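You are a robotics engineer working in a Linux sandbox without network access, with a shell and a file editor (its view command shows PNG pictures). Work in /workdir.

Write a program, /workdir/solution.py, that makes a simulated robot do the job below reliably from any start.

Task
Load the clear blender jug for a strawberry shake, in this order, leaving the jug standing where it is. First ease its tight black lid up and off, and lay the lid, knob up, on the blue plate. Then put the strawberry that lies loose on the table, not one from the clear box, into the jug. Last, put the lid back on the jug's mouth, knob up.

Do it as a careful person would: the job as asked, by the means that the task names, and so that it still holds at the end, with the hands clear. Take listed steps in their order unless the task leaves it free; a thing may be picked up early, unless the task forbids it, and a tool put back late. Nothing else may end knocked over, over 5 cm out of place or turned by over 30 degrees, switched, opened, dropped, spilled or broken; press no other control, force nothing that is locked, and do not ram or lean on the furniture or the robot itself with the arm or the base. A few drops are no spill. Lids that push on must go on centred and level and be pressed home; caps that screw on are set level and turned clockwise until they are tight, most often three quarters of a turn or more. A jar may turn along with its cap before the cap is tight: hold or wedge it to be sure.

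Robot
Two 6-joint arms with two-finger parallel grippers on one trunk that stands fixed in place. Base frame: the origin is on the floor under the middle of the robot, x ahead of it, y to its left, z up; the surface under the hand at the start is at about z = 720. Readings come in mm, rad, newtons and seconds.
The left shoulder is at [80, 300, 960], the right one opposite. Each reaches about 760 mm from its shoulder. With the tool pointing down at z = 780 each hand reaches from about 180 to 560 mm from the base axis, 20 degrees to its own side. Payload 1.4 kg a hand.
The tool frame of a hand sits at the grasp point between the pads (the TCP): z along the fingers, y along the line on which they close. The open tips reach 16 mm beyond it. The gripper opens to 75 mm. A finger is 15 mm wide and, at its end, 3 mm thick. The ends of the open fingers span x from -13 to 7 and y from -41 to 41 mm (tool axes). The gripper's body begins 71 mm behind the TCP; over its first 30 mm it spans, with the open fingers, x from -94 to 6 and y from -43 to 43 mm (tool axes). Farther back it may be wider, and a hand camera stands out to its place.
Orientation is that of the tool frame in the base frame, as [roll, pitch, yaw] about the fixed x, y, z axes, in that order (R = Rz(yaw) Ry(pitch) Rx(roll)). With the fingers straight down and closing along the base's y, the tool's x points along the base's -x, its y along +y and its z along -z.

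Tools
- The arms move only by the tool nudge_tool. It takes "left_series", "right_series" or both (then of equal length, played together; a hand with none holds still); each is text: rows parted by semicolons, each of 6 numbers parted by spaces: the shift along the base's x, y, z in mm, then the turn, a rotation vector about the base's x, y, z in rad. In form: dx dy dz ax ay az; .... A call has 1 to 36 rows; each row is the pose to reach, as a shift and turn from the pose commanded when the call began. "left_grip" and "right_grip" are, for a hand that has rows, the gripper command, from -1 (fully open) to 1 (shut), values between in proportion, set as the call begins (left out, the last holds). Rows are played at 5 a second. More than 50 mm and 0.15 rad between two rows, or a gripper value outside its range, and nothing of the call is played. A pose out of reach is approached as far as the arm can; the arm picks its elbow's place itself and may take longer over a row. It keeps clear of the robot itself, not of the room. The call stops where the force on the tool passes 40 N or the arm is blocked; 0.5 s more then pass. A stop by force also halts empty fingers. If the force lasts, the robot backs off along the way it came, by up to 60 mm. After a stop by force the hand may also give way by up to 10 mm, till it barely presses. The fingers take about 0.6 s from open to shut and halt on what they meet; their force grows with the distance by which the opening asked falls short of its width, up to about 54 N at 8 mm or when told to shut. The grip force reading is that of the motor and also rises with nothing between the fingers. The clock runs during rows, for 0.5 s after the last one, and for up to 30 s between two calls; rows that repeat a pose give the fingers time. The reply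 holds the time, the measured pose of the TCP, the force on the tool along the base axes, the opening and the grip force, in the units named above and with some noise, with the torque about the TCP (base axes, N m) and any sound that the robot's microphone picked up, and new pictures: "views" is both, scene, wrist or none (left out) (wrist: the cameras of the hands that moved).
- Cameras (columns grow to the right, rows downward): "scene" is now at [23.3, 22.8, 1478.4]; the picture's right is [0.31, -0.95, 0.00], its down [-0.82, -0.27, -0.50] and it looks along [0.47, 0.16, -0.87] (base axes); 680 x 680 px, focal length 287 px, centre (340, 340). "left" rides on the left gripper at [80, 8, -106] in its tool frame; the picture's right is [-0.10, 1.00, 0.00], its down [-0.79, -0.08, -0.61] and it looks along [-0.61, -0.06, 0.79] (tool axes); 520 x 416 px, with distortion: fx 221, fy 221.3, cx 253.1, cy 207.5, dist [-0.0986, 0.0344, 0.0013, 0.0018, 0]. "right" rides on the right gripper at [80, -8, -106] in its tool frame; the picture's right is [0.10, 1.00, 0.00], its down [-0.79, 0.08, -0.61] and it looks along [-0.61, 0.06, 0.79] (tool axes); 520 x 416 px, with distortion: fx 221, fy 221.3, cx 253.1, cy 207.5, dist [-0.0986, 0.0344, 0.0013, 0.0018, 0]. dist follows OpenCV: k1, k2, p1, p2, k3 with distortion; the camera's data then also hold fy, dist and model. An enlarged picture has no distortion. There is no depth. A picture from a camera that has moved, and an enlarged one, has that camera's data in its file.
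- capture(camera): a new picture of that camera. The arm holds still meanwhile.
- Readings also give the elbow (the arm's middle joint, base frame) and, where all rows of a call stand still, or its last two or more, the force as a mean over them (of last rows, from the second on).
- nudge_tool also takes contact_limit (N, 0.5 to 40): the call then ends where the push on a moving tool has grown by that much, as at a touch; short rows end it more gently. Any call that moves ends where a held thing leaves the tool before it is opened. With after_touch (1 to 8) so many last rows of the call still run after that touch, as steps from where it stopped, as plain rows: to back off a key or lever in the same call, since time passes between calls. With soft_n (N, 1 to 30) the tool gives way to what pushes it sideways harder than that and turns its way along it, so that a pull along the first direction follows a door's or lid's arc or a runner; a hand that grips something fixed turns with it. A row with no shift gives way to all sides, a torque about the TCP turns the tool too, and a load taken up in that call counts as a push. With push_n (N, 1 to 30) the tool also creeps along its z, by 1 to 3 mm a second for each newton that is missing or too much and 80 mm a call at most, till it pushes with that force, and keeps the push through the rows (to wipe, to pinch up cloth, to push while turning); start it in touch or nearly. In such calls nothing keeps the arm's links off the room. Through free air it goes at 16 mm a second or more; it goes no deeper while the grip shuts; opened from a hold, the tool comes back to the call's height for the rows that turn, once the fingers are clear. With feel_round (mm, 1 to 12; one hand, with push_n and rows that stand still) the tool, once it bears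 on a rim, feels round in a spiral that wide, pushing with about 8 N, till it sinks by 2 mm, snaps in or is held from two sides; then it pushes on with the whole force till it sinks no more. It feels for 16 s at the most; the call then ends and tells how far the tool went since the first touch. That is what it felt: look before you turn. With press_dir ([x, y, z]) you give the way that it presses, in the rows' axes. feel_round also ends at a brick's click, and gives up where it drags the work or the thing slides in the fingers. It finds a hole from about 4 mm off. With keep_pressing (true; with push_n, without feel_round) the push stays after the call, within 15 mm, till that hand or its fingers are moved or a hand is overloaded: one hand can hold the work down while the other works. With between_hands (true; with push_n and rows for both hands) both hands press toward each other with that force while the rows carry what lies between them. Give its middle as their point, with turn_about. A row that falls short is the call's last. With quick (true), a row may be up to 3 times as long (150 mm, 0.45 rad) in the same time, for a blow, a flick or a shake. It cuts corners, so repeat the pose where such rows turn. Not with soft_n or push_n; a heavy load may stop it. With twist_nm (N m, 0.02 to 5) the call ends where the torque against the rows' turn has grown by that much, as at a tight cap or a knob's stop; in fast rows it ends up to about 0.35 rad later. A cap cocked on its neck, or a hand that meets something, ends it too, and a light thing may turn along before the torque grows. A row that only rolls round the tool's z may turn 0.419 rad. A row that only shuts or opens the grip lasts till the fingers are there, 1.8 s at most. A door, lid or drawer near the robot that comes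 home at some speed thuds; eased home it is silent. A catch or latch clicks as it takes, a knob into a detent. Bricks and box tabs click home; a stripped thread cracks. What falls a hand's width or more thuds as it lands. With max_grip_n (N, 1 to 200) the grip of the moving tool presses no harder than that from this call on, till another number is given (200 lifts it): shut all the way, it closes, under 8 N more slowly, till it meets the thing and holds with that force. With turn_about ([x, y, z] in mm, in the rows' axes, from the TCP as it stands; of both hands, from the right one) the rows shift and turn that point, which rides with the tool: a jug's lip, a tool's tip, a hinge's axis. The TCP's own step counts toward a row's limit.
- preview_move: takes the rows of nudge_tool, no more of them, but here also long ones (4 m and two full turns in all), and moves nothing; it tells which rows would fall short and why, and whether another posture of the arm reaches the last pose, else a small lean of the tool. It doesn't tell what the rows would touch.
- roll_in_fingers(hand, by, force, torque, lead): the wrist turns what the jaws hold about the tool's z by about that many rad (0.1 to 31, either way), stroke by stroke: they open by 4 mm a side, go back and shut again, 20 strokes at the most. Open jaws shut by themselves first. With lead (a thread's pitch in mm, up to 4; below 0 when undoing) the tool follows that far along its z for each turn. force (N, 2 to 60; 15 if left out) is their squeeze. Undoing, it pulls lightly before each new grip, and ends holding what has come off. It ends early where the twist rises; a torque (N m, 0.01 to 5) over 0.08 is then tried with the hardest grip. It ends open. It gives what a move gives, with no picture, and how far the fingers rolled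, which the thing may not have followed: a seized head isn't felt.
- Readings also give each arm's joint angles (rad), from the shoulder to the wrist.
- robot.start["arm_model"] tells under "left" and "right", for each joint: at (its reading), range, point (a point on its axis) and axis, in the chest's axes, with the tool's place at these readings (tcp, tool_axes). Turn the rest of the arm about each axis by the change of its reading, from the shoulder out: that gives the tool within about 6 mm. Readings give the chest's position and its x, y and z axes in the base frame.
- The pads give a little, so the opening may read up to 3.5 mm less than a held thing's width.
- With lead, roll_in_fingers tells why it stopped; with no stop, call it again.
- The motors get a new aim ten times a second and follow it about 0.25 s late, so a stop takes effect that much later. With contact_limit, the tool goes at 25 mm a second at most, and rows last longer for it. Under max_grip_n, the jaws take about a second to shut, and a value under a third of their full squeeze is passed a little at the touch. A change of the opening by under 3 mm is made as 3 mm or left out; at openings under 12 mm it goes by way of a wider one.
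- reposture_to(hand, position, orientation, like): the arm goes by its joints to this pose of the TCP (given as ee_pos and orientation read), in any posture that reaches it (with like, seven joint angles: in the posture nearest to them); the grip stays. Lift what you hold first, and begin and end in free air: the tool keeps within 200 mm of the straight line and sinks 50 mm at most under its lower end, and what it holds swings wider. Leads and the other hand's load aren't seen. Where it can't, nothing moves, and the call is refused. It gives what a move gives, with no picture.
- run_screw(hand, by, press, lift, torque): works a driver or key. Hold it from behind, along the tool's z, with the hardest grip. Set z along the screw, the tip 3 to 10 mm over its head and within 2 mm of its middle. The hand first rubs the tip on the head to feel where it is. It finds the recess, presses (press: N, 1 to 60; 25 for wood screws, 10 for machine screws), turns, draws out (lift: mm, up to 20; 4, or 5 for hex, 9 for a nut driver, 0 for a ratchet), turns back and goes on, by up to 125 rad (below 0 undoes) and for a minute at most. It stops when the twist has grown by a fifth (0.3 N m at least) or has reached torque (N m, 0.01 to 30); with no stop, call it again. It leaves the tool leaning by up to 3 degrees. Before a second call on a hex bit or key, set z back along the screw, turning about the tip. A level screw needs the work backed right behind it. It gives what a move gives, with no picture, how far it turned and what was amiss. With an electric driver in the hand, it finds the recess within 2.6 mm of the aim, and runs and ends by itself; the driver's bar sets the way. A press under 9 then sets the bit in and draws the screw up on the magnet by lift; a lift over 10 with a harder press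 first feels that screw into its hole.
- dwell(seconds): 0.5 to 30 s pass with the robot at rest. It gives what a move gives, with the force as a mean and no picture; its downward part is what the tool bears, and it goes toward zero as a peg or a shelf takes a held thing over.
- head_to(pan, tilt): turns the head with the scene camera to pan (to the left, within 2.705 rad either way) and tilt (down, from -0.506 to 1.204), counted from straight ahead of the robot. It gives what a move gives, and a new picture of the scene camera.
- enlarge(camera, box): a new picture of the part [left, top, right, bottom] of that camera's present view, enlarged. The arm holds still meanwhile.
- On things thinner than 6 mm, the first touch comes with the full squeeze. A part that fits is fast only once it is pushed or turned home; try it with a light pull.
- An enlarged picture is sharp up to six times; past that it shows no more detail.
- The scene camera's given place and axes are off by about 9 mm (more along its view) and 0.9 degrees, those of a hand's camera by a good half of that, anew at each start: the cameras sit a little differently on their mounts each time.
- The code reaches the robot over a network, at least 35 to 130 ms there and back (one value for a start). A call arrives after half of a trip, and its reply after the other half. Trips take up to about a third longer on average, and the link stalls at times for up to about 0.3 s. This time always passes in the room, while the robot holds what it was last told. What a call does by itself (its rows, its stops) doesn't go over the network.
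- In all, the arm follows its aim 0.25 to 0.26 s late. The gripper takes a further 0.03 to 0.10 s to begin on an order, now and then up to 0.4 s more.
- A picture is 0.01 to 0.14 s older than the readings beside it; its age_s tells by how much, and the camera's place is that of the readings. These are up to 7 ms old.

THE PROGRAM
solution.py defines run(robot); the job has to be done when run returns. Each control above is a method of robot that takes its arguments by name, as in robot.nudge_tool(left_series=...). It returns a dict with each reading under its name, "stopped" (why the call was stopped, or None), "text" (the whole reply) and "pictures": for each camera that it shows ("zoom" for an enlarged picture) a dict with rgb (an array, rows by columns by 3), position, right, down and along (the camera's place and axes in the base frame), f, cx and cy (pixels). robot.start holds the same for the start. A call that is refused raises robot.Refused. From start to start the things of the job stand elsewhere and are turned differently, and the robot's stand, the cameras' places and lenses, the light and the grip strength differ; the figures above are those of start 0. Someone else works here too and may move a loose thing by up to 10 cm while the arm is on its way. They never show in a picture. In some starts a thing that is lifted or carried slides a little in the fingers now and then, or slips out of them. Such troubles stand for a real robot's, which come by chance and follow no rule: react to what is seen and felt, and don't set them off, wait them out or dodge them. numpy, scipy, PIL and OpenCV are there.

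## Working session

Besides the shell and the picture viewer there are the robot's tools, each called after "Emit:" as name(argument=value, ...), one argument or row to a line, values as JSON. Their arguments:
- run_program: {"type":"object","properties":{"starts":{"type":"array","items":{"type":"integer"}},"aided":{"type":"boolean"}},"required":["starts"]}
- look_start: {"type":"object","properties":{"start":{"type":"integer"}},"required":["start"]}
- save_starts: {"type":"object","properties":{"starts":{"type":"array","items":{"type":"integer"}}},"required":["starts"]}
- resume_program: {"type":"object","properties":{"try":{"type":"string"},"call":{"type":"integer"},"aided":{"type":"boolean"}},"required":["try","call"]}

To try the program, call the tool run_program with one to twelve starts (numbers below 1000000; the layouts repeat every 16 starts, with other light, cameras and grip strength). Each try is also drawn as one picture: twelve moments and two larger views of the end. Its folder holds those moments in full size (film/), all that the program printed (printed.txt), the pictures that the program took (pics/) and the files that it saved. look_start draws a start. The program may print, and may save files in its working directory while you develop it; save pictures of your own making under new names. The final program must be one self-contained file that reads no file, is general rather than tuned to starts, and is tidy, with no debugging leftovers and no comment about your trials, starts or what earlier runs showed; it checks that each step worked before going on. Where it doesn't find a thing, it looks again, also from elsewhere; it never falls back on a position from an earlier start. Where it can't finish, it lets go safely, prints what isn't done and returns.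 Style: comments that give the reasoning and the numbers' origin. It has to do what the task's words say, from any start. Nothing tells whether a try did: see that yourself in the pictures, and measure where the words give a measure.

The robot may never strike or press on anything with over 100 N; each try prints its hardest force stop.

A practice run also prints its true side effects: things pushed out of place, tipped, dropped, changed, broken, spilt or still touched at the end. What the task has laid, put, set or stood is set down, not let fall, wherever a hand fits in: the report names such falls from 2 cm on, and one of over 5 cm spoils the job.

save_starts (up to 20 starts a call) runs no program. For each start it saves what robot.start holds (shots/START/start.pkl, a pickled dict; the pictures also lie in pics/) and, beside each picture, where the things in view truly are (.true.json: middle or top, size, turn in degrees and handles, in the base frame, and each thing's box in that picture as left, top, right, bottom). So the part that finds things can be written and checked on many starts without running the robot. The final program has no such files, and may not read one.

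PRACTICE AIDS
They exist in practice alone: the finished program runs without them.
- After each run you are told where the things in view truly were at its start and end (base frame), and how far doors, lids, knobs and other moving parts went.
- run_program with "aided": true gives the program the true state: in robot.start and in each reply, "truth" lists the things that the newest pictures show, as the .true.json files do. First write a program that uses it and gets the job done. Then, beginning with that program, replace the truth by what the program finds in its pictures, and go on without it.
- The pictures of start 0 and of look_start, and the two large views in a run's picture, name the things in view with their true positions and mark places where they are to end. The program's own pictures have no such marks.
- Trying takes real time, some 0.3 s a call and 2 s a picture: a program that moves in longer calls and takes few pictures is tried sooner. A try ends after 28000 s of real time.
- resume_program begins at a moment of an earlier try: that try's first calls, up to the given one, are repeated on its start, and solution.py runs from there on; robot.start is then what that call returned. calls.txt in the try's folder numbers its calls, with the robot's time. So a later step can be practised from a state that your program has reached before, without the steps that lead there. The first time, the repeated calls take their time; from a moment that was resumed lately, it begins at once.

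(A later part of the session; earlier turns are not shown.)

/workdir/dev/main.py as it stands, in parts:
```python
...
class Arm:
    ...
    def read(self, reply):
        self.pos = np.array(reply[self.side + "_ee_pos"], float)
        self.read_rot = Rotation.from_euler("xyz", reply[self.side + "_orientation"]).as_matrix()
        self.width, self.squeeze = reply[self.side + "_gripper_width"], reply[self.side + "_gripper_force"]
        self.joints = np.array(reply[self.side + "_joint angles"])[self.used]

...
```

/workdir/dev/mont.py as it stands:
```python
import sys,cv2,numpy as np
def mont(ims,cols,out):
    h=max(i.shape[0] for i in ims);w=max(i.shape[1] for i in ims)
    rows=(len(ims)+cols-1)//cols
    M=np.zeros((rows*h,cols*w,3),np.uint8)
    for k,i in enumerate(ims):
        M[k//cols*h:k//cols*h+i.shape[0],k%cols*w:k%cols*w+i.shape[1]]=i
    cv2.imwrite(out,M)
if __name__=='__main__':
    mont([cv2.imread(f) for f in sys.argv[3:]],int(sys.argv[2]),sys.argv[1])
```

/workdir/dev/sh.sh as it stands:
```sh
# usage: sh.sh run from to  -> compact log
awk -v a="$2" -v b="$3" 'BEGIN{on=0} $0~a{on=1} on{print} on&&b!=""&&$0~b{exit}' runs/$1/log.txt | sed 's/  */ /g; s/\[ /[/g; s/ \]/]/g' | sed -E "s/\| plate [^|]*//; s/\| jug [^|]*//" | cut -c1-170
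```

Emit:
run_program(
  starts=[17,18,23,26,16,24,28,29,30,31],
  aided=true,
)

```text
start 17: the program ran to its end; ended at 203 s after 181 calls; force stops 0; side effects: none; picture: runs/019_start17/film.png
truly, at the start (base frame, mm): blender lid middle [518.0, 47.0, 932.0], turned 112.0 degrees; side plate middle [487.0, 416.0, 730.0], turned 113.0 degrees; strawberry middle [615.0, -133.0, 742.0], turned 8.0 degrees; blender jug middle [509.0, 70.0, 823.0], turned 112.0 degrees; dough ball middle [805.0, 282.0, 753.0]; pastry board middle [800.0, 280.0, 728.0], turned -88.0 degrees
truly, at the end (base frame, mm): blender lid middle [488.0, 418.0, 746.0], turned 157.0 degrees; side plate middle [487.0, 416.0, 730.0], turned 112.0 degrees; strawberry middle [508.0, 22.0, 762.0], turned -18.0 degrees; blender jug middle [509.0, 70.0, 823.0], turned 112.0 degrees
Setback: the strawberry isn't in the jug
Setback: no hand has a free way to the strawberry
Setback: no hand has a free way to the strawberry
Setback: no hand has a free way to the strawberry
Setback: no hand has a free way to the strawberry
Setback: no hand has a free way to the strawberry
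Setback: no hand has a free way to the strawberry
Not done: putting the strawberry into the jug; putting the lid back on

start 18: the program ran to its end; ended at 167 s after 155 calls; force stops 0; side effects: none; picture: runs/019_start18/film.png
truly, at the start (base frame, mm): blender lid middle [630.0, 50.0, 932.0], turned -90.0 degrees; side plate middle [529.0, 426.0, 730.0], turned 124.0 degrees; strawberry middle [520.0, -188.0, 742.0], turned 99.0 degrees; blender jug middle [630.0, 25.0, 823.0], turned -90.0 degrees; dough ball middle [805.0, 282.0, 753.0]; pastry board middle [800.0, 280.0, 728.0], turned -88.0 degrees
truly, at the end (base frame, mm): blender lid middle [631.0, 46.0, 932.0], turned -92.0 degrees; side plate middle [529.0, 426.0, 730.0], turned 124.0 degrees; strawberry middle [657.0, 50.0, 775.0], turned 98.0 degrees; blender jug middle [631.0, 25.0, 823.0], turned -90.0 degrees
Done: the strawberry is in the jug and the lid is back on.

start 23: the program ran to its end; ended at 225 s after 207 calls; force stops 0; side effects: none; picture: runs/019_start23/film.png
truly, at the start (base frame, mm): blender lid middle [476.0, 27.0, 932.0], turned -2.0 degrees; side plate middle [463.0, 307.0, 730.0], turned -32.0 degrees; strawberry middle [380.0, -167.0, 742.0], turned -34.0 degrees; blender jug middle [501.0, 26.0, 823.0], turned -2.0 degrees; dough ball middle [755.0, 232.0, 753.0]; pastry board middle [750.0, 230.0, 728.0], turned -88.0 degrees
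truly, at the end (base frame, mm): blender lid middle [479.0, 28.0, 932.0], turned 0.0 degrees; side plate middle [463.0, 307.0, 730.0], turned -32.0 degrees; strawberry middle [476.0, -2.0, 766.0], turned 3.0 degrees; blender jug middle [501.0, 26.0, 823.0], turned -2.0 degrees
Setback: it slipped out of the left hand
Setback: it slipped out of the left hand
Done: the strawberry is in the jug and the lid is back on.

start 26: the program ran to its end; ended at 169 s after 157 calls; force stops 0; side effects: none; picture: runs/019_start26/film.png
truly, at the start (base frame, mm): blender lid middle [517.0, -90.0, 932.0], turned 172.0 degrees; side plate middle [476.0, 287.0, 730.0], turned -155.0 degrees; strawberry middle [474.0, -351.0, 742.0], turned 37.0 degrees; blender jug middle [492.0, -86.0, 823.0], turned 172.0 degrees; dough ball middle [755.0, 182.0, 753.0]; pastry board middle [750.0, 180.0, 728.0], turned -88.0 degrees
truly, at the end (base frame, mm): blender lid middle [522.0, -97.0, 932.0], turned 174.0 degrees; side plate middle [476.0, 287.0, 730.0], turned -155.0 degrees; strawberry middle [500.0, -112.0, 765.0], turned -44.0 degrees; blender jug middle [497.0, -90.0, 823.0], turned 172.0 degrees
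Done: the strawberry is in the jug and the lid is back on.

start 16: the program ran to its end; ended at 161 s after 149 calls; force stops 0; side effects: none; picture: runs/019_start16/film.png
truly, at the start (base frame, mm): blender lid middle [430.0, 31.0, 932.0], turned -164.0 degrees; side plate middle [382.0, 375.0, 730.0], turned -49.0 degrees; strawberry middle [461.0, -255.0, 742.0], turned -140.0 degrees; blender jug middle [406.0, 24.0, 823.0], turned -164.0 degrees; dough ball middle [705.0, 232.0, 753.0]; pastry board middle [700.0, 230.0, 728.0], turned -88.0 degrees; cooling rack middle [770.0, -160.0, 729.0], turned 0.0 degrees
truly, at the end (base frame, mm): blender lid middle [432.0, 28.0, 932.0], turned -165.0 degrees; side plate middle [382.0, 375.0, 730.0], turned -49.0 degrees; strawberry middle [448.0, 54.0, 771.0], turned -122.0 degrees; blender jug middle [407.0, 24.0, 823.0], turned -164.0 degrees
Done: the strawberry is in the jug and the lid is back on.

start 24: the program ran to its end; ended at 169 s after 158 calls; force stops 0; side effects: none; picture: runs/019_start24/film.png
truly, at the start (base frame, mm): blender lid middle [446.0, 7.0, 932.0], turned -176.0 degrees; side plate middle [443.0, 351.0, 730.0], turned -175.0 degrees; strawberry middle [507.0, -269.0, 742.0], turned 27.0 degrees; blender jug middle [421.0, 5.0, 823.0], turned -176.0 degrees; dough ball middle [755.0, 232.0, 753.0]; pastry board middle [750.0, 230.0, 728.0], turned -88.0 degrees
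truly, at the end (base frame, mm): blender lid middle [448.0, 5.0, 932.0], turned -173.0 degrees; side plate middle [443.0, 351.0, 730.0], turned -175.0 degrees; strawberry middle [431.0, -17.0, 763.0], turned -29.0 degrees; blender jug middle [421.0, 5.0, 823.0], turned -176.0 degrees
Done: the strawberry is in the jug and the lid is back on.

start 28: the program ran to its end; ended at 160 s after 153 calls; force stops 0; side effects: none; picture: runs/019_start28/film.png
truly, at the start (base frame, mm): blender lid middle [453.0, -8.0, 932.0], turned -10.0 degrees; side plate middle [518.0, 296.0, 730.0], turned 93.0 degrees; strawberry middle [547.0, -236.0, 742.0], turned 92.0 degrees; blender jug middle [478.0, -13.0, 823.0], turned -10.0 degrees; dough ball middle [755.0, 232.0, 753.0]; pastry board middle [750.0, 230.0, 728.0], turned -88.0 degrees
truly, at the end (base frame, mm): blender lid middle [454.0, -8.0, 932.0], turned -9.0 degrees; side plate middle [518.0, 296.0, 730.0], turned 93.0 degrees; strawberry middle [427.0, 2.0, 762.0], turned 71.0 degrees; blender jug middle [478.0, -13.0, 823.0], turned -10.0 degrees
Done: the strawberry is in the jug and the lid is back on.

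start 29: the program ran to its end; ended at 170 s after 155 calls; force stops 0; side effects: none; picture: runs/019_start29/film.png
truly, at the start (base frame, mm): blender lid middle [557.0, 45.0, 932.0], turned 101.0 degrees; side plate middle [543.0, 413.0, 730.0], turned 99.0 degrees; strawberry middle [509.0, -174.0, 742.0], turned -26.0 degrees; blender jug middle [552.0, 70.0, 823.0], turned 100.0 degrees; dough ball middle [805.0, 282.0, 753.0]; pastry board middle [800.0, 280.0, 728.0], turned -88.0 degrees
truly, at the end (base frame, mm): blender lid middle [558.0, 47.0, 932.0], turned 103.0 degrees; side plate middle [543.0, 413.0, 730.0], turned 99.0 degrees; strawberry middle [562.0, 17.0, 763.0], turned 10.0 degrees; blender jug middle [552.0, 69.0, 823.0], turned 101.0 degrees
Done: the strawberry is in the jug and the lid is back on.

start 30: the program ran to its end; ended at 198 s after 187 calls; force stops 0; side effects: strawberry broken; picture: runs/019_start30/film.png
truly, at the start (base frame, mm): blender lid middle [482.0, -12.0, 932.0], turned -93.0 degrees; side plate middle [481.0, 291.0, 730.0], turned 121.0 degrees; strawberry middle [503.0, -352.0, 742.0], turned -127.0 degrees; blender jug middle [481.0, -37.0, 823.0], turned -93.0 degrees; dough ball middle [755.0, 182.0, 753.0]; pastry board middle [750.0, 180.0, 728.0], turned -88.0 degrees
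truly, at the end (base frame, mm): blender lid middle [483.0, -15.0, 932.0], turned -91.0 degrees; side plate middle [481.0, 291.0, 730.0], turned 121.0 degrees; strawberry middle [482.0, -38.0, 772.0], turned 118.0 degrees; blender jug middle [481.0, -37.0, 823.0], turned -93.0 degrees
Setback: the right fingers found no proper hold
Setback: the right arm was stopped: stopped in row 4 (right hand): the held thing left the tool; the commanded pose is now the measured one
Done: the strawberry is in the jug and the lid is back on.

start 31: the program ran to its end; ended at 159 s after 154 calls; force stops 0; side effects: none; picture: runs/019_start31/film.png
truly, at the start (base frame, mm): blender lid middle [496.0, 5.0, 932.0], turned -120.0 degrees; side plate middle [479.0, 232.0, 730.0], turned 10.0 degrees; strawberry middle [531.0, -216.0, 742.0], turned 169.0 degrees; blender jug middle [483.0, -17.0, 823.0], turned -120.0 degrees; dough ball middle [755.0, 232.0, 753.0]; pastry board middle [750.0, 230.0, 728.0], turned -88.0 degrees
truly, at the end (base frame, mm): blender lid middle [499.0, 2.0, 932.0], turned -120.0 degrees; side plate middle [479.0, 232.0, 730.0], turned 10.0 degrees; strawberry middle [470.0, 21.0, 774.0], turned -13.0 degrees; blender jug middle [485.0, -17.0, 823.0], turned -120.0 degrees
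Done: the strawberry is in the jug and the lid is back on.
```

```bash
cd /workdir && sh dev/sh.sh 019_start30 "^plan" "^release miss"; grep "^in jug" runs/019_start*/log.txt | grep -v "jug 0 "
```

```text
plan right [0.2 -0.1 -1.] 0.15 [0.4 -0.1 -0.9]
right t 71.90 pos [501.7 -376.1 977.] by [241.9 26.5 -39.3] f [-5.6 0.9 -2.7] w 69.90 0.00 
right t 74.10 pos [502.4 -374. 809.] by [0.7 2.3 -171.1] f [-6. 1.5 0.2] w 69.90 0.10 
 #69 capture right | lid [482, 291, 746] t0 y-58 | strawberry [503, -352, 742] t0 y-127 
see berry [505.6 -354.3 731.8] [357.1 23.1] 0.60
right t 76.00 pos [505.2 -352.5 777.9] by [0.1 21.1 -30.8] f [-9. 0.7 1.3] w 69.90 0.10 
 #71 capture right | lid [482, 291, 746] t0 y-58 | strawberry [503, -352, 742] t0 y-127 
see berry [505.4 -357.4 730.4] [347.5 19.3] 0.60
miss [2.7 0.4 44.7]
right t 77.50 pos [503.6 -352.2 754.4] by [-2.7 -0.4 -24.7] f [4.7 -1.1 1.6] w 69.90 0.00 
 #73 capture right | lid [482, 291, 746] t0 y-58 | strawberry [503, -352, 742] t0 y-127 
see berry [502.3 -354.2 738.4] [350.1 17.6] 0.58
miss [1.1 0.7 21.2]
right t 79.00 pos [502.2 -352.5 734.7] by [-1.1 -0.7 -21.2] f [-4.9 -0.3 2.9] w 69.90 0.00 
 #75 capture right | lid [482, 291, 746] t0 y-58 | strawberry [503, -352, 742] t0 y-127 
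see berry [508.2 -356.1 732.9] [350.4 12.6] 0.59
miss [-0.3 0.4 1.5]
right t 80.20 pos [503. -352.6 734.7] by [0. 0. 0.] f [0.4 -0.5 2.1] w 67.00 0.10 
right t 81.10 pos [503. -352.6 734.6] by [0. 0. 0.] f [1.4 -0.2 1.9] w 64.00 0.10 
right t 82.10 pos [502.9 -353.1 734.6] by [0. 0. 0.] f [0.3 -0.2 2.9] w 60.90 0.10 
right t 83.10 pos [503. -353.1 734.5] by [0. 0. 0.] f [0.4 -0.9 1.7] w 58.00 0.10 
right t 84.10 pos [503. -353.2 734.6] by [0. 0. 0.] f [0.8 0.1 1.6] w 55.00 0.00 
right t 85.10 pos [503.3 -352.7 734.5] by [0. 0. 0.] f [-4.7 0.6 1.9] w 52.10 1.60 
right t 86.10 pos [503.5 -352.7 734.7] by [0. 0. 0.] f [-0.8 0.1 1.9] w 55.00 0.10 
right t 87.70 pos [503.9 -352.7 734.8] by [0. 0. 0.] f [-0.1 0. 0.4] w 49.40 0.00 stopped in row 2 (right hand): the held thing left the tool; the commanded pose is now t
right t 89.30 pos [503.9 -352.5 734.8] by [0. 0. 0.] f [1.2 0.5 -0.1] w 70.30 0.10 
SETBACK the right fingers found no proper hold
left t 90.10 pos [262. 400.6 1014.6] by [-3.2 -0.7 0.3] f [2.5 1.1 2.6] w 74.50 0.10 
right t 91.50 pos [499.8 -351.8 806.3] by [-1.7 0. 79.9] f [-0.8 0.3 -2.] w 70.30 0.00 
right t 93.90 pos [505.2 -373. 975.8] by [2.6 -22. 169.5] f [-5. 1.5 -4.6] w 70.30 0.00 
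right t 95.80 pos [263.1 -404.8 1025.6] by [-245.2 -27. 39.2] f [2.9 -0.3 1.6] w 75.00 0.00 
right t 96.60 pos [256.5 -398.7 1014.7] by [-3.1 4.8 -10.6] f [2.2 -1.6 2.2] w 75.00 0.10 
 #90 enlarge scene | lid [482, 291, 746] t0 y-58 | strawberry [502, -355, 742] t0 y-130 
foot [0. 0. 0.] 0.76 0.78
handle -96.00
 #91 capture scene | lid [482, 291, 746] t0 y-58 | strawberry [502, -355, 742] t0 y-130 
 #92 enlarge scene | lid [482, 291, 746] t0 y-58 | strawberry [502, -355, 742] t0 y-130 
in jug 0 
 #93 enlarge scene | lid [482, 291, 746] t0 y-58 | strawberry [502, -355, 742] t0 y-130 
find berry [498.3 -352.8 742.] [492.6 -356.4 742.3] [213.1 -3.9] 0.59
plan right [0. 0. -1.] -0.00 [0.3 -0. -1.]
right t 100.30 pos [495. -375.9 979.1] by [237.3 20.7 -38.9] f [5.1 -1. 3.2] w 69.90 0.00 
right t 102.70 pos [493.4 -376.5 810.4] by [-1.2 -2.1 -169.] f [0.4 -0.4 1.2] w 69.90 0.00 
 #96 capture right | lid [482, 291, 746] t0 y-58 | strawberry [502, -355, 742] t0 y-130 
see berry [498.4 -357.1 744.4] [226.4 -0.6] 0.73
right t 104.20 pos [496. -362.4 791.1] by [2.5 17.7 -19.] f [0.6 -0.7 1.] w 69.90 0.00 
 #98 capture right | lid [482, 291, 746] t0 y-58 | strawberry [502, -355, 742] t0 y-130 
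see berry [500.2 -354.7 739.] [225.5 -2.8] 0.70
miss [-1.7 -6. 50.1]
right t 106.00 pos [498.6 -356.6 761.5] by [1.7 6. -30.1] f [4.3 -0.8 0.3] w 69.90 0.00 
 #100 capture right | lid [482, 291, 746] t0 y-58 | strawberry [502, -355, 742] t0 y-130 
see berry [503.3 -353.4 736.] [225. -1.2] 0.72
miss [-2.2 -1.6 23.5]
right t 107.50 pos [500.9 -354.7 737.9] by [2.2 1.6 -23.5] f [-1.1 -0.3 0.3] w 69.90 0.00 
 #102 capture right | lid [482, 291, 746] t0 y-58 | strawberry [502, -355, 742] t0 y-130 
see berry [494.8 -361.4 744.6] [224.7 4.4] 0.62
miss [8.6 8.3 -8.7]
right t 108.80 pos [493.5 -357.6 738.2] by [-8.6 -8.3 8.7] f [6.2 1.2 -1.5] w 69.90 0.10 
 #104 capture right | lid [482, 291, 746] t0 y-58 | strawberry [502, -355, 742] t0 y-130 
see berry [492.1 -364.3 744.9] [224.3 4.9] 0.65
miss [3.9 8.3 -8.7]
right t 110.10 pos [485.1 -366.7 742.7] by [-3.9 -8.3 8.7] f [4.4 -1.2 -2.3] w 69.90 0.00 
 #106 capture right | lid [482, 291, 746] t0 y-58 | strawberry [502, -355, 742] t0 y-130 
see berry [490.9 -366.4 747.7] [225.6 5.4] 0.55
miss [-4.5 -0.8 -4.2]
right t 111.20 pos [486.6 -367.1 746.2] by [4.5 0.8 4.2] f [2.1 -0.6 -1.8] w 69.90 0.10 
 #108 capture right | lid [482, 291, 746] t0 y-58 | strawberry [502, -355, 742] t0 y-130 
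see berry [491.4 -365.6 747.7] [226.1 5.2] 0.57
miss [-3. -1.2 -0.7]
right t 112.30 pos [487. -367.2 746.7] by [0. 0. 0.] f [0.8 -0.4 -1.5] w 67.00 0.00 
right t 113.30 pos [486.8 -367.2 746.8] by [0. 0. 0.] f [4.1 -0.3 -0.9] w 64.00 0.00 
right t 114.30 pos [486.8 -367.5 746.9] by [0. 0. 0.] f [4. 0.1 -2.1] w 60.90 0.10 
right t 115.30 pos [486.9 -367.2 746.9] by [0. 0. 0.] f [4.3 -0.6 -1.5] w 58.00 0.10 
right t 116.30 pos [486.9 -367.4 747.] by [0. 0. 0.] f [4.7 -0.5 -1.2] w 55.00 0.10 
right t 117.30 pos [486.9 -367.2 747.] by [0. 0. 0.] f [3.6 -0.6 -1.2] w 52.10 0.00 
right t 118.20 pos [487. -367.4 747.2] by [0. 0. 0.] f [4.9 0.3 -2.2] w 48.90 0.00 
right t 119.20 pos [487. -367.2 747.2] by [0. 0. 0.] f [4. 0.2 -2.2] w 46.00 0.00 
right t 120.20 pos [487. -367.5 747.3] by [0. 0. 0.] f [4. -1.3 -2.4] w 43.00 0.70 
right t 121.40 pos [487.1 -367.2 747.3] by [0. 0. 0.] f [4.4 0. 0.2] w 40.30 6.30 
right t 123.30 pos [486.7 -367.4 774.6] by [0. 0. 30.] f [-0.7 0.4 0.] w 40.10 5.60 stopped in row 4 (right hand): the held thing left the tool; the commanded pose is now
right t 124.30 pos [486.6 -367.4 774.7] by [0. 0. 0.] f [-0.4 0. -1.3] w 40.10 5.20 
SETBACK the right arm was stopped: stopped in row 4 (right hand): the held thing left the tool; the commanded pose is now the measured one
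left t 125.10 pos [261.2 400.3 1014.8] by [-2. -0.6 0.4] f [2.5 1. 1.8] w 74.50 0.10 
right t 126.30 pos [483. -366.5 817.9] by [0. 0.3 51.5] f [-0.3 0.6 -2.2] w 40.10 5.40 
right t 128.50 pos [498. -376.3 975.2] by [10.8 -11.5 157.9] f [10.3 -1.4 3.3] w 40.10 5.50 
release 20 30.00
right t 134.10 pos [483.2 -29.2 974.6] by [-11.5 350.8 -9.4] f [-6.9 -4.6 -3.7] w 40.10 5.20 
right t 135.70 pos [487.3 -25.3 943.7] by [3.3 3.7 -33.8] f [-3.1 -2.3 0.2] w 40.10 5.80 
right t 137.50 pos [487.3 -24.4 902.7] by [-0.8 -0.2 -42.9] f [-2.3 -1.5 1.2] w 40.10 5.00 
right t 138.90 pos [486.5 -25.7 889.5] by [-0.8 -1.1 -11.9] f [-8.4 -4.4 -1.6] w 40.10 5.30 
release miss [-0. -0.2 -1.3]
runs/019_start16/log.txt:in jug 0.60 [  20.6   17.7 -148. ]
runs/019_start17/log.txt:in jug 0.14 [  -4.2  -20.2 -148. ]
runs/019_start17/log.txt:in jug 0.13 [  -4.2  -20.1 -148. ]
runs/019_start17/log.txt:in jug 0.14 [  -4.4  -20.4 -148. ]
runs/019_start17/log.txt:in jug 0.14 [  -4.4  -20.1 -148. ]
runs/019_start17/log.txt:in jug 0.14 [  -4.4  -20.1 -148. ]
runs/019_start17/log.txt:in jug 0.14 [  -4.3  -20.2 -148. ]
runs/019_start17/log.txt:in jug 0.14 [  -4.3  -20.3 -148. ]
runs/019_start17/log.txt:in jug 0.14 [  -4.6  -20.1 -148. ]
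runs/019_start17/log.txt:in jug 0.15 [  -4.5  -20.2 -148. ]
runs/019_start17/log.txt:in jug 0.14 [  -4.3  -20.2 -148. ]
runs/019_start17/log.txt:in jug 0.14 [  -4.6  -20.1 -148. ]
runs/019_start17/log.txt:in jug 0.15 [  -4.4  -20.1 -148. ]
runs/019_start17/log.txt:in jug 0.14 [  -4.1  -20.3 -148. ]
runs/019_start17/log.txt:in jug 0.13 [  -4.5  -20.2 -148. ]
runs/019_start17/log.txt:in jug 0.15 [  -4.5  -20.4 -148. ]
runs/019_start17/log.txt:in jug 0.14 [  -4.2  -20.3 -148. ]
runs/019_start17/log.txt:in jug 0.14 [  -4.4  -20.2 -148. ]
runs/019_start17/log.txt:in jug 0.15 [  -4.6  -20.3 -148. ]
runs/019_start17/log.txt:in jug 0.14 [  -4.3  -20.2 -148. ]
runs/019_start18/log.txt:in jug 0.89 [  25.4    9.8 -148. ]
runs/019_start23/log.txt:in jug 0.60 [   2.8  -26.4 -148. ]
runs/019_start24/log.txt:in jug 0.38 [ -13.4  -26.4 -148. ]
runs/019_start26/log.txt:in jug 0.42 [ -19.9  -22.3 -148. ]
runs/019_start28/log.txt:in jug 0.76 [ -31.1   12.8 -148. ]
runs/019_start29/log.txt:in jug 0.82 [  -0.3  -28.8 -148. ]
runs/019_start30/log.txt:in jug 0.58 [ -11.5  -21.6 -148. ]
runs/019_start31/log.txt:in jug 0.67 [ -34.2   14.2 -148. ]
```

```bash
cd /workdir && for s in 26 18 16 23 31; do echo == $s; tail -62 runs/019_start$s/log.txt | sed 's/  */ /g; s/\[ /[/g; s/ \]/]/g' | sed -E "s/\| plate [^|]*//; s/\| strawberry [^|]*//" | grep -E "^lower|capture left|enlarge|^end" | tail -22 | cut -c1-100; done
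```

```text
== 26
lower [-0.1 -0.6 1.2] [-0.2 -0.3] 0.00
lower [0.9 -0.4 1.1] [-0.3 -0.3] 0.00
 #133 capture left | lid [517, -92, 933] t0 y174 | jug [492, -86, 823] t0 y172
lower [0.3 -0.6 0.3] [-0.1 -0.3] 1.42
 #135 capture left | lid [517, -92, 932] t0 y174 | jug [492, -86, 823] t0 y172
lower [0.2 -0.5 -0.8] [-0. -0.1] 2.81
 #137 capture left | lid [517, -92, 932] t0 y174 | jug [492, -86, 823] t0 y172
lower [0.2 -0.3 -1.6] [0.3 -0.] 4.23
 #139 capture left | lid [517, -92, 932] t0 y174 | jug [492, -86, 823] t0 y172
lower [0.6 -0.1 -2.2] [0.3 0.] 5.67
 #141 capture left | lid [517, -92, 932] t0 y174 | jug [492, -87, 823] t0 y172
lower [1.8 -1.9 -2.9] [0.4 0.2] 7.09
 #143 capture left | lid [519, -94, 932] t0 y174 | jug [493, -87, 823] t0 y172
lower [3. -2.3 -3.8] [0.4 0.3] 8.50
 #145 capture left | lid [520, -94, 932] t0 y174 | jug [494, -88, 823] t0 y172
lower [4.6 -5.6 -4.5] [0.4 0.3] 9.93
 #147 capture left | lid [523, -96, 932] t0 y174 | jug [496, -90, 823] t0 y172
 #149 capture left | lid [523, -97, 932] t0 y174 | jug [497, -90, 823] t0 y172
 #151 capture left | lid [522, -97, 932] t0 y174 | jug [497, -90, 823] t0 y172
 #156 enlarge scene | lid [522, -97, 932] t0 y174 | jug [497, -90, 823] t0 y172
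 #157 enlarge scene | lid [522, -97, 932] t0 y174 | jug [497, -90, 823] t0 y172
end [1.3 -3.4 -0.3] [-0. -0.]
== 18
lower [2. -0.2 2.] [-0.4 -0.5] 0.00
 #130 capture left | lid [631, 46, 933] t1 y-92 | jug [630, 25, 823] t0 y-90
lower [1.8 -0.2 1.8] [-0.5 -0.7] 1.47
 #132 capture left | lid [631, 46, 933] t1 y-92 | jug [630, 25, 823] t0 y-90
lower [1.4 -0.5 0.7] [-0.5 -0.5] 2.86
 #134 capture left | lid [631, 46, 933] t1 y-92 | jug [630, 25, 823] t0 y-90
lower [-0.6 0.5 -1.1] [-0.3 0.2] 4.19
lower [-0.9 -0.3 -1.2] [-0.3 0.2] 4.19
 #137 capture left | lid [629, 47, 932] t0 y-92 | jug [630, 25, 823] t0 y-90
lower [-0.6 -0.3 -2.] [-0.4 0.2] 5.61
 #139 capture left | lid [629, 47, 932] t0 y-92 | jug [630, 25, 823] t0 y-90
lower [-0.9 -1.1 -3.3] [-0.4 0.4] 6.99
 #141 capture left | lid [629, 47, 932] t0 y-92 | jug [630, 25, 823] t0 y-90
lower [0.2 -2.3 -4.2] [-0.2 0.8] 8.40
 #143 capture left | lid [631, 46, 932] t0 y-92 | jug [631, 25, 823] t0 y-90
lower [1.1 -1.9 -5.] [0. 1.] 9.82
 #145 capture left | lid [631, 46, 932] t0 y-92 | jug [631, 25, 823] t0 y-90
 #147 capture left | lid [631, 46, 932] t0 y-92 | jug [631, 25, 823] t0 y-90
 #149 capture left | lid [631, 46, 932] t0 y-92 | jug [631, 25, 823] t0 y-90
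 #154 enlarge scene | lid [631, 46, 932] t0 y-92 | jug [631, 25, 823] t0 y-90
 #155 enlarge scene | lid [631, 46, 932] t0 y-92 | jug [631, 25, 823] t0 y-90
end [0.2 -3.5 -0.1] [0. -0.]
== 16
lower [-0.2 0.5 0.4] [-0.2 -0.1] 0.00
lower [1.5 -1.4 -0.] [-0.3 -0.5] 0.00
 #125 capture left | lid [430, 29, 932] t0 y-164 | jug [406, 24, 823] t0 y-164
lower [1.1 -1.6 -0.8] [-0.3 -0.4] 1.38
 #127 capture left | lid [430, 29, 932] t0 y-164 | jug [406, 24, 823] t0 y-164
lower [0.9 -0.9 -1.1] [-0.2 -0.3] 2.85
 #129 capture left | lid [430, 29, 932] t0 y-164 | jug [406, 24, 823] t0 y-164
lower [0.6 -1.1 -1.6] [-0.2 -0.2] 4.28
 #131 capture left | lid [431, 29, 932] t0 y-164 | jug [406, 24, 823] t0 y-164
lower [1.1 -1.3 -2.3] [-0.2 0.] 5.67
 #133 capture left | lid [431, 29, 932] t0 y-164 | jug [406, 24, 823] t0 y-164
lower [0.9 -1.4 -2.8] [-0.1 0.1] 7.09
 #135 capture left | lid [431, 29, 932] t0 y-164 | jug [406, 24, 823] t0 y-164
lower [1. -2. -3.7] [-0. 0.3] 8.46
 #137 capture left | lid [431, 28, 932] t0 y-164 | jug [406, 24, 823] t0 y-164
lower [0.5 -1.7 -4.1] [-0.1 0.4] 9.90
 #139 capture left | lid [431, 29, 932] t0 y-164 | jug [407, 24, 823] t0 y-164
 #141 capture left | lid [432, 28, 932] t0 y-165 | jug [407, 24, 823] t0 y-164
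 #143 capture left | lid [432, 28, 932] t0 y-165 | jug [407, 24, 823] t0 y-164
 #148 enlarge scene | lid [432, 28, 932] t0 y-165 | jug [407, 24, 823] t0 y-164
 #149 enlarge scene | lid [432, 28, 932] t0 y-165 | jug [407, 24, 823] t0 y-164
end [1.2 -2.8 -0.1] [0. -0.]
== 23
lower [0.4 -0.2 0.8] [0.2 -0.1] 0.00
lower [1.3 -1.7 0.5] [-0.2 -0.3] 0.00
 #183 capture left | lid [479, 28, 932] t0 y0 | jug [501, 26, 823] t0 y-2
lower [1.5 -2. 0.1] [-0.2 -0.5] 1.44
 #185 capture left | lid [479, 28, 932] t0 y0 | jug [501, 26, 823] t0 y-2
lower [1.6 -1.5 -1.] [-0.1 -0.4] 2.78
 #187 capture left | lid [479, 28, 932] t0 y0 | jug [501, 26, 823] t0 y-2
lower [1.1 -2. -1.] [0. -0.3] 4.28
 #189 capture left | lid [479, 28, 932] t0 y0 | jug [501, 26, 823] t0 y-2
lower [0.9 -1.8 -1.6] [0.1 -0.2] 5.69
 #191 capture left | lid [479, 28, 932] t0 y0 | jug [501, 26, 823] t0 y-2
lower [0.9 -1.8 -2.4] [0. -0.1] 7.08
 #193 capture left | lid [479, 27, 932] t0 y0 | jug [501, 26, 823] t0 y-2
lower [1.2 -1.1 -2.8] [0.1 -0.] 8.52
 #195 capture left | lid [480, 27, 932] t0 y0 | jug [501, 26, 823] t0 y-2
lower [2. -1. -3.1] [0.2 0.2] 9.99
 #197 capture left | lid [480, 27, 932] t0 y0 | jug [501, 26, 823] t0 y-2
 #199 capture left | lid [480, 27, 932] t0 y0 | jug [501, 26, 823] t0 y-2
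 #201 capture left | lid [479, 27, 932] t0 y0 | jug [501, 26, 823] t0 y-2
 #206 enlarge scene | lid [479, 28, 932] t0 y0 | jug [501, 26, 823] t0 y-2
 #207 enlarge scene | lid [479, 28, 932] t0 y0 | jug [501, 26, 823] t0 y-2
end [2.6 0.9 -0.1] [-0. -0.]
== 31
lower [1.2 -0.5 0.] [-0. -0.1] 0.00
lower [1.9 -1.2 0.5] [-0.1 -0.2] 0.00
 #130 capture left | lid [497, 3, 933] t0 y-120 | jug [484, -17, 823] t0 y-120
lower [1.7 -1.3 0.1] [-0.3 -0.3] 1.43
 #132 capture left | lid [497, 2, 933] t1 y-120 | jug [484, -17, 823] t0 y-120
lower [1.8 -1.1 -0.8] [-0.2 -0.2] 2.82
 #134 capture left | lid [497, 2, 933] t0 y-120 | jug [484, -17, 823] t0 y-120
lower [1.1 -1.8 -1.6] [0. -0.3] 4.21
 #136 capture left | lid [497, 2, 932] t0 y-120 | jug [484, -16, 823] t0 y-120
lower [1. -1. -2.3] [-0.1 -0.1] 5.62
 #138 capture left | lid [497, 2, 932] t0 y-120 | jug [484, -17, 823] t0 y-120
lower [0.5 -2.3 -3.] [0. -0.1] 7.02
 #140 capture left | lid [497, 2, 932] t0 y-120 | jug [484, -17, 823] t0 y-120
lower [0.8 -2.3 -3.3] [0. -0.] 8.48
 #142 capture left | lid [497, 2, 932] t0 y-120 | jug [484, -17, 823] t0 y-120
lower [1.1 -2.6 -3.8] [0.1 0.3] 9.91
 #144 capture left | lid [498, 2, 932] t0 y-120 | jug [484, -17, 823] t0 y-120
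 #146 capture left | lid [499, 1, 932] t0 y-120 | jug [485, -17, 823] t0 y-120
 #148 capture left | lid [499, 1, 932] t0 y-120 | jug [485, -17, 823] t0 y-120
 #153 enlarge scene | lid [499, 2, 932] t0 y-120 | jug [485, -17, 823] t0 y-120
 #154 enlarge scene | lid [499, 2, 932] t0 y-120 | jug [485, -17, 823] t0 y-120
end [1.6 -2.8 0.2] [-0. 0.]
```

```bash
cd /workdir && python3 - <<'E'
import glob,re
for d in sorted(glob.glob('runs/019_*')):
    L=open(d+'/log.txt').read().split('\n')
    print(d[9:],end=': ')
    for i,l in enumerate(L):
        if l.startswith('held') and any(x.startswith('near') for x in L[i-4:i]):
            zs=[]
            z0=[x for x in L[i-3:i] if x.startswith('left t')][-1]
            g=lambda x:(float(re.search(r'pos \[(.*?)\]',x).group(1).split()[2]),float(re.search(r'by \[(.*?)\]',x).group(1).split()[2]),float(re.search(r' f \[(.*?)\]',x).group(1).split()[2]))
            z0=g(z0)[0]
            for x in L[i+1:i+14]:
                if x.startswith('left t'):
                    z,b,f=g(x)
                    if b>13 or b<7: break
                    zs.append('%.0f(%.0f)'%(z-z0,f))
            print('z%d'%z0,' '.join(zs),end=' | ')
    print()
E
grep -n -B6 "SETBACK" runs/019_start23/log.txt | sed 's/  */ /g; s/\[ /[/g; s/ \]/]/g' | cut -c1-170; grep -m3 -A3 "^in jug 0.1" runs/019_start17/log.txt | cut -c1-170;  grep "^find berry" runs/019_start17/log.txt | head -3; ls runs/019_start17/pics | sed -n '60,100p' | grep png | tr '\n' ' '; ls runs/019_start30/pics | grep png | tr '\n' ' '
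```

```text
start16: z968 2(-3) 8(-4) 14(-3) 25(-4) | z778 3(-3) 10(-4) 21(-3) | 
start17: z953 2(-2) 9(-2) 18(-5) 20(-4) | 
start18: z961 1(-0) 8(-1) 9(-2) 16(-1) 21(-4) | z778 1(-2) 10(-6) 19(-4) | 
start23: z961 1(-2) 11(-2) 14(-3) 19(-3) | z773 2(-4) 10(-4) 17(-3) 28(-5) | z773 2(-5) 11(-3) 18(-2) | z773 2(-4) 10(-4) 20(-4) | 
start24: z961 2(-2) 8(-1) 13(-0) 19(-2) | z773 2(-7) 11(-4) 19(-4) | 
start26: z959 1(-2) 4(-1) 12(-1) 14(-2) 21(-3) | z767 3(-6) 8(-4) 18(-5) | 
start28: z954 2(-3) 7(-5) 13(-1) 19(-3) | z764 2(-2) 8(-2) 16(-4) 24(-4) | 
start29: z963 3(-5) 10(-4) 17(-2) 26(-3) | z778 1(-2) 4(-6) 10(-4) 19(-5) | 
start30: z969 1(-2) 8(-1) 14(-2) 19(-2) | z779 2(-3) 8(-4) 17(-5) 26(-4) | 
start31: z962 2(-3) 10(0) 12(-1) 16(-5) 28(-4) | z773 2(-7) 12(-3) 19(-4) | 
180-left t 132.90 pos [454. 307.4 775.] by [-0.3 0.3 9.9] f [3.4 -0.5 -3.9] w 51.00 56.60 
181-left t 134.20 pos [454.3 307.6 782.9] by [2.9 -0.3 9.8] f [4.1 0. -4.5] w 51.00 57.00 
182-left t 135.40 pos [453.3 306.8 790.5] by [2.6 -0.5 9.9] f [-0.4 0.3 -2.8] w 51.00 57.00 
183-left t 136.70 pos [457.6 307.6 800.9] by [3.6 0.3 9.9] f [2. -1.3 -5.2] w 51.00 57.50 
184-left t 138.70 pos [465.8 307.7 898.3] by [-0.7 -0.7 214.1] f [-0.1 -0.4 -0.9] w 0.00 32.80 stopped in row 5 (left hand): the held thing left the tool; the commanded p
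185-left t 139.80 pos [465.8 307.6 898.3] by [0. 0. 0.] f [1.2 0. -0.7] w 0.00 33.30 
186:SETBACK it slipped out of the left hand
--
213-held [468.4 304.8 741.2] [0.6 1.2] 0.51 slid [-0.1 -0.3 0.1] [-0. -0.]
214-left t 160.10 pos [458.1 304.6 775.9] by [-0.7 0.3 9.9] f [5.4 -0.2 -4.7] w 51.00 56.80 
215-left t 161.30 pos [460.7 303.3 784.6] by [3.6 -0.3 9.8] f [2.8 0. -3.2] w 51.00 57.10 
216-left t 162.50 pos [459.6 303.3 792.4] by [1. 1. 10.] f [1.1 0. -2.4] w 51.00 56.60 
217-left t 164.70 pos [466.5 303.3 898.6] by [4.8 1.4 222.6] f [-0.4 -0.3 -0.3] w 0.00 32.80 stopped in row 6 (left hand): the held thing left the tool; the commanded pos
218-left t 165.80 pos [466.5 303.3 898.6] by [0. 0. 0.] f [-0.4 0.1 0.1] w 0.00 32.40 
219:SETBACK it slipped out of the left hand
in jug 0.14 [  -4.2  -20.2 -148. ]
SETBACK the strawberry isn't in the jug
left t 119.20 pos [ 257.9  399.  1013. ] by [2.  0.3 1.2] f [ 0.6  1.6 -0.3] w 74.90 0.00 
right t 120.00 pos [ 260.8 -399.7 1018.1] by [-2.1 -0.5 -8.7] f [-2.1  2.4 -1.3] w 74.90 0.10 
--
in jug 0.13 [  -4.2  -20.1 -148. ]
left t 122.40 pos [ 150.2  497.2 1012.9] by [-107.9  101.     2. ] f [-0.3 -3.9 -3.2] w 74.90 0.10 
right t 124.20 pos [ 147.4 -496.  1009.6] by [-110.8 -100.3   -3.1] f [ 0.8  5.3 -4.3] w 74.90 0.10 
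  #107 capture scene | lid [488, 418, 746] t0 y157 | plate [487, 416, 730] t0 y112 | strawberry [508, 22, 762] t94 y-18 | jug [509, 70, 823] t0 y112
--
in jug 0.14 [  -4.4  -20.4 -148. ]
left t 127.70 pos [ 299.4  246.2 1033.2] by [ 149.8 -257.2   17.1] f [1.7 0.2 1.1] w 74.90 0.10 
  #110 capture left | lid [488, 418, 746] t0 y157 | plate [487, 416, 730] t0 y112 | strawberry [508, 22, 762] t94 y-18 | jug [509, 70, 823] t0 y112
left t 129.60 pos [ 259.6  395.1 1018.1] by [-39.4 153.8 -18.2] f [-0.5 -1.6  0.6] w 74.90 0.10 
find berry [ 631.  -133.9  742. ] [ 634.3 -132.8  743.6] [6.7 5.8] 0.82
find berry [528.1 -14.4 742. ] [525.9  -7.7 743. ] [137.   -1.7] 0.74
find berry [527.8 -13.5 742. ] [525.9  -6.5 743.4] [137.7  -1.3] 0.74
074_scene.png 075_zoom.png 076_zoom.png 080_right.png 082_right.png 085_right.png 087_right.png 116_zoom.png 120_zoom.png 121_scene.png 122_zoom.png 125_scene.png 126_zoom.png 128_left.png 130_zoom.png 134_zoom.png 135_scene.png 136_zoom.png 139_scene.png 140_zoom.png 142_left.png 000_left.png 000_right.png 000_scene.png 006_scene.png 007_zoom.png 008_scene.png 009_zoom.png 010_zoom.png 012_right.png 018_left.png 021_scene.png 022_zoom.png 023_scene.png 024_zoom.png 025_zoom.png 027_left.png 030_left.png 032_left.png 034_left.png 036_left.png 037_zoom.png 043_zoom.png 048_left.png 049_zoom.png 069_scene.png 070_zoom.png 071_scene.png 072_zoom.png 073_zoom.png 074_scene.png 075_zoom.png 076_zoom.png 080_right.png 082_right.png 084_right.png 086_right.png 105_zoom.png 106_scene.png 107_zoom.png 108_zoom.png 112_right.png 114_right.png 116_right.png 118_right.png 121_right.png 123_right.png 125_right.png 153_zoom.png 154_scene.png 155_zoom.png 156_zoom.png 159_left.png 162_left.png 164_left.png 166_left.png 168_left.png 176_left.png 179_left.png 180_zoom.png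 188_left.png 191_left.png 193_left.png 195_left.png 197_left.png 199_left.png 201_left.png 203_left.png 206_left.png 208_left.png 212_scene.png 213_zoom.png 214_zoom.png 
```

```bash
cd /workdir && python3 dev/mont.py dev/m.png 2 runs/019_start17/pics/116_zoom.png runs/019_start17/pics/128_left.png runs/019_start30/pics/076_zoom.png runs/019_start30/pics/108_zoom.png; cd runs/019_start30/pics; python3 ../../../dev/mont.py ../../../dev/m1.png 3 080_right.png 086_right.png 112_right.png 118_right.png 121_right.png 125_right.png
```

```text
(no output)
```

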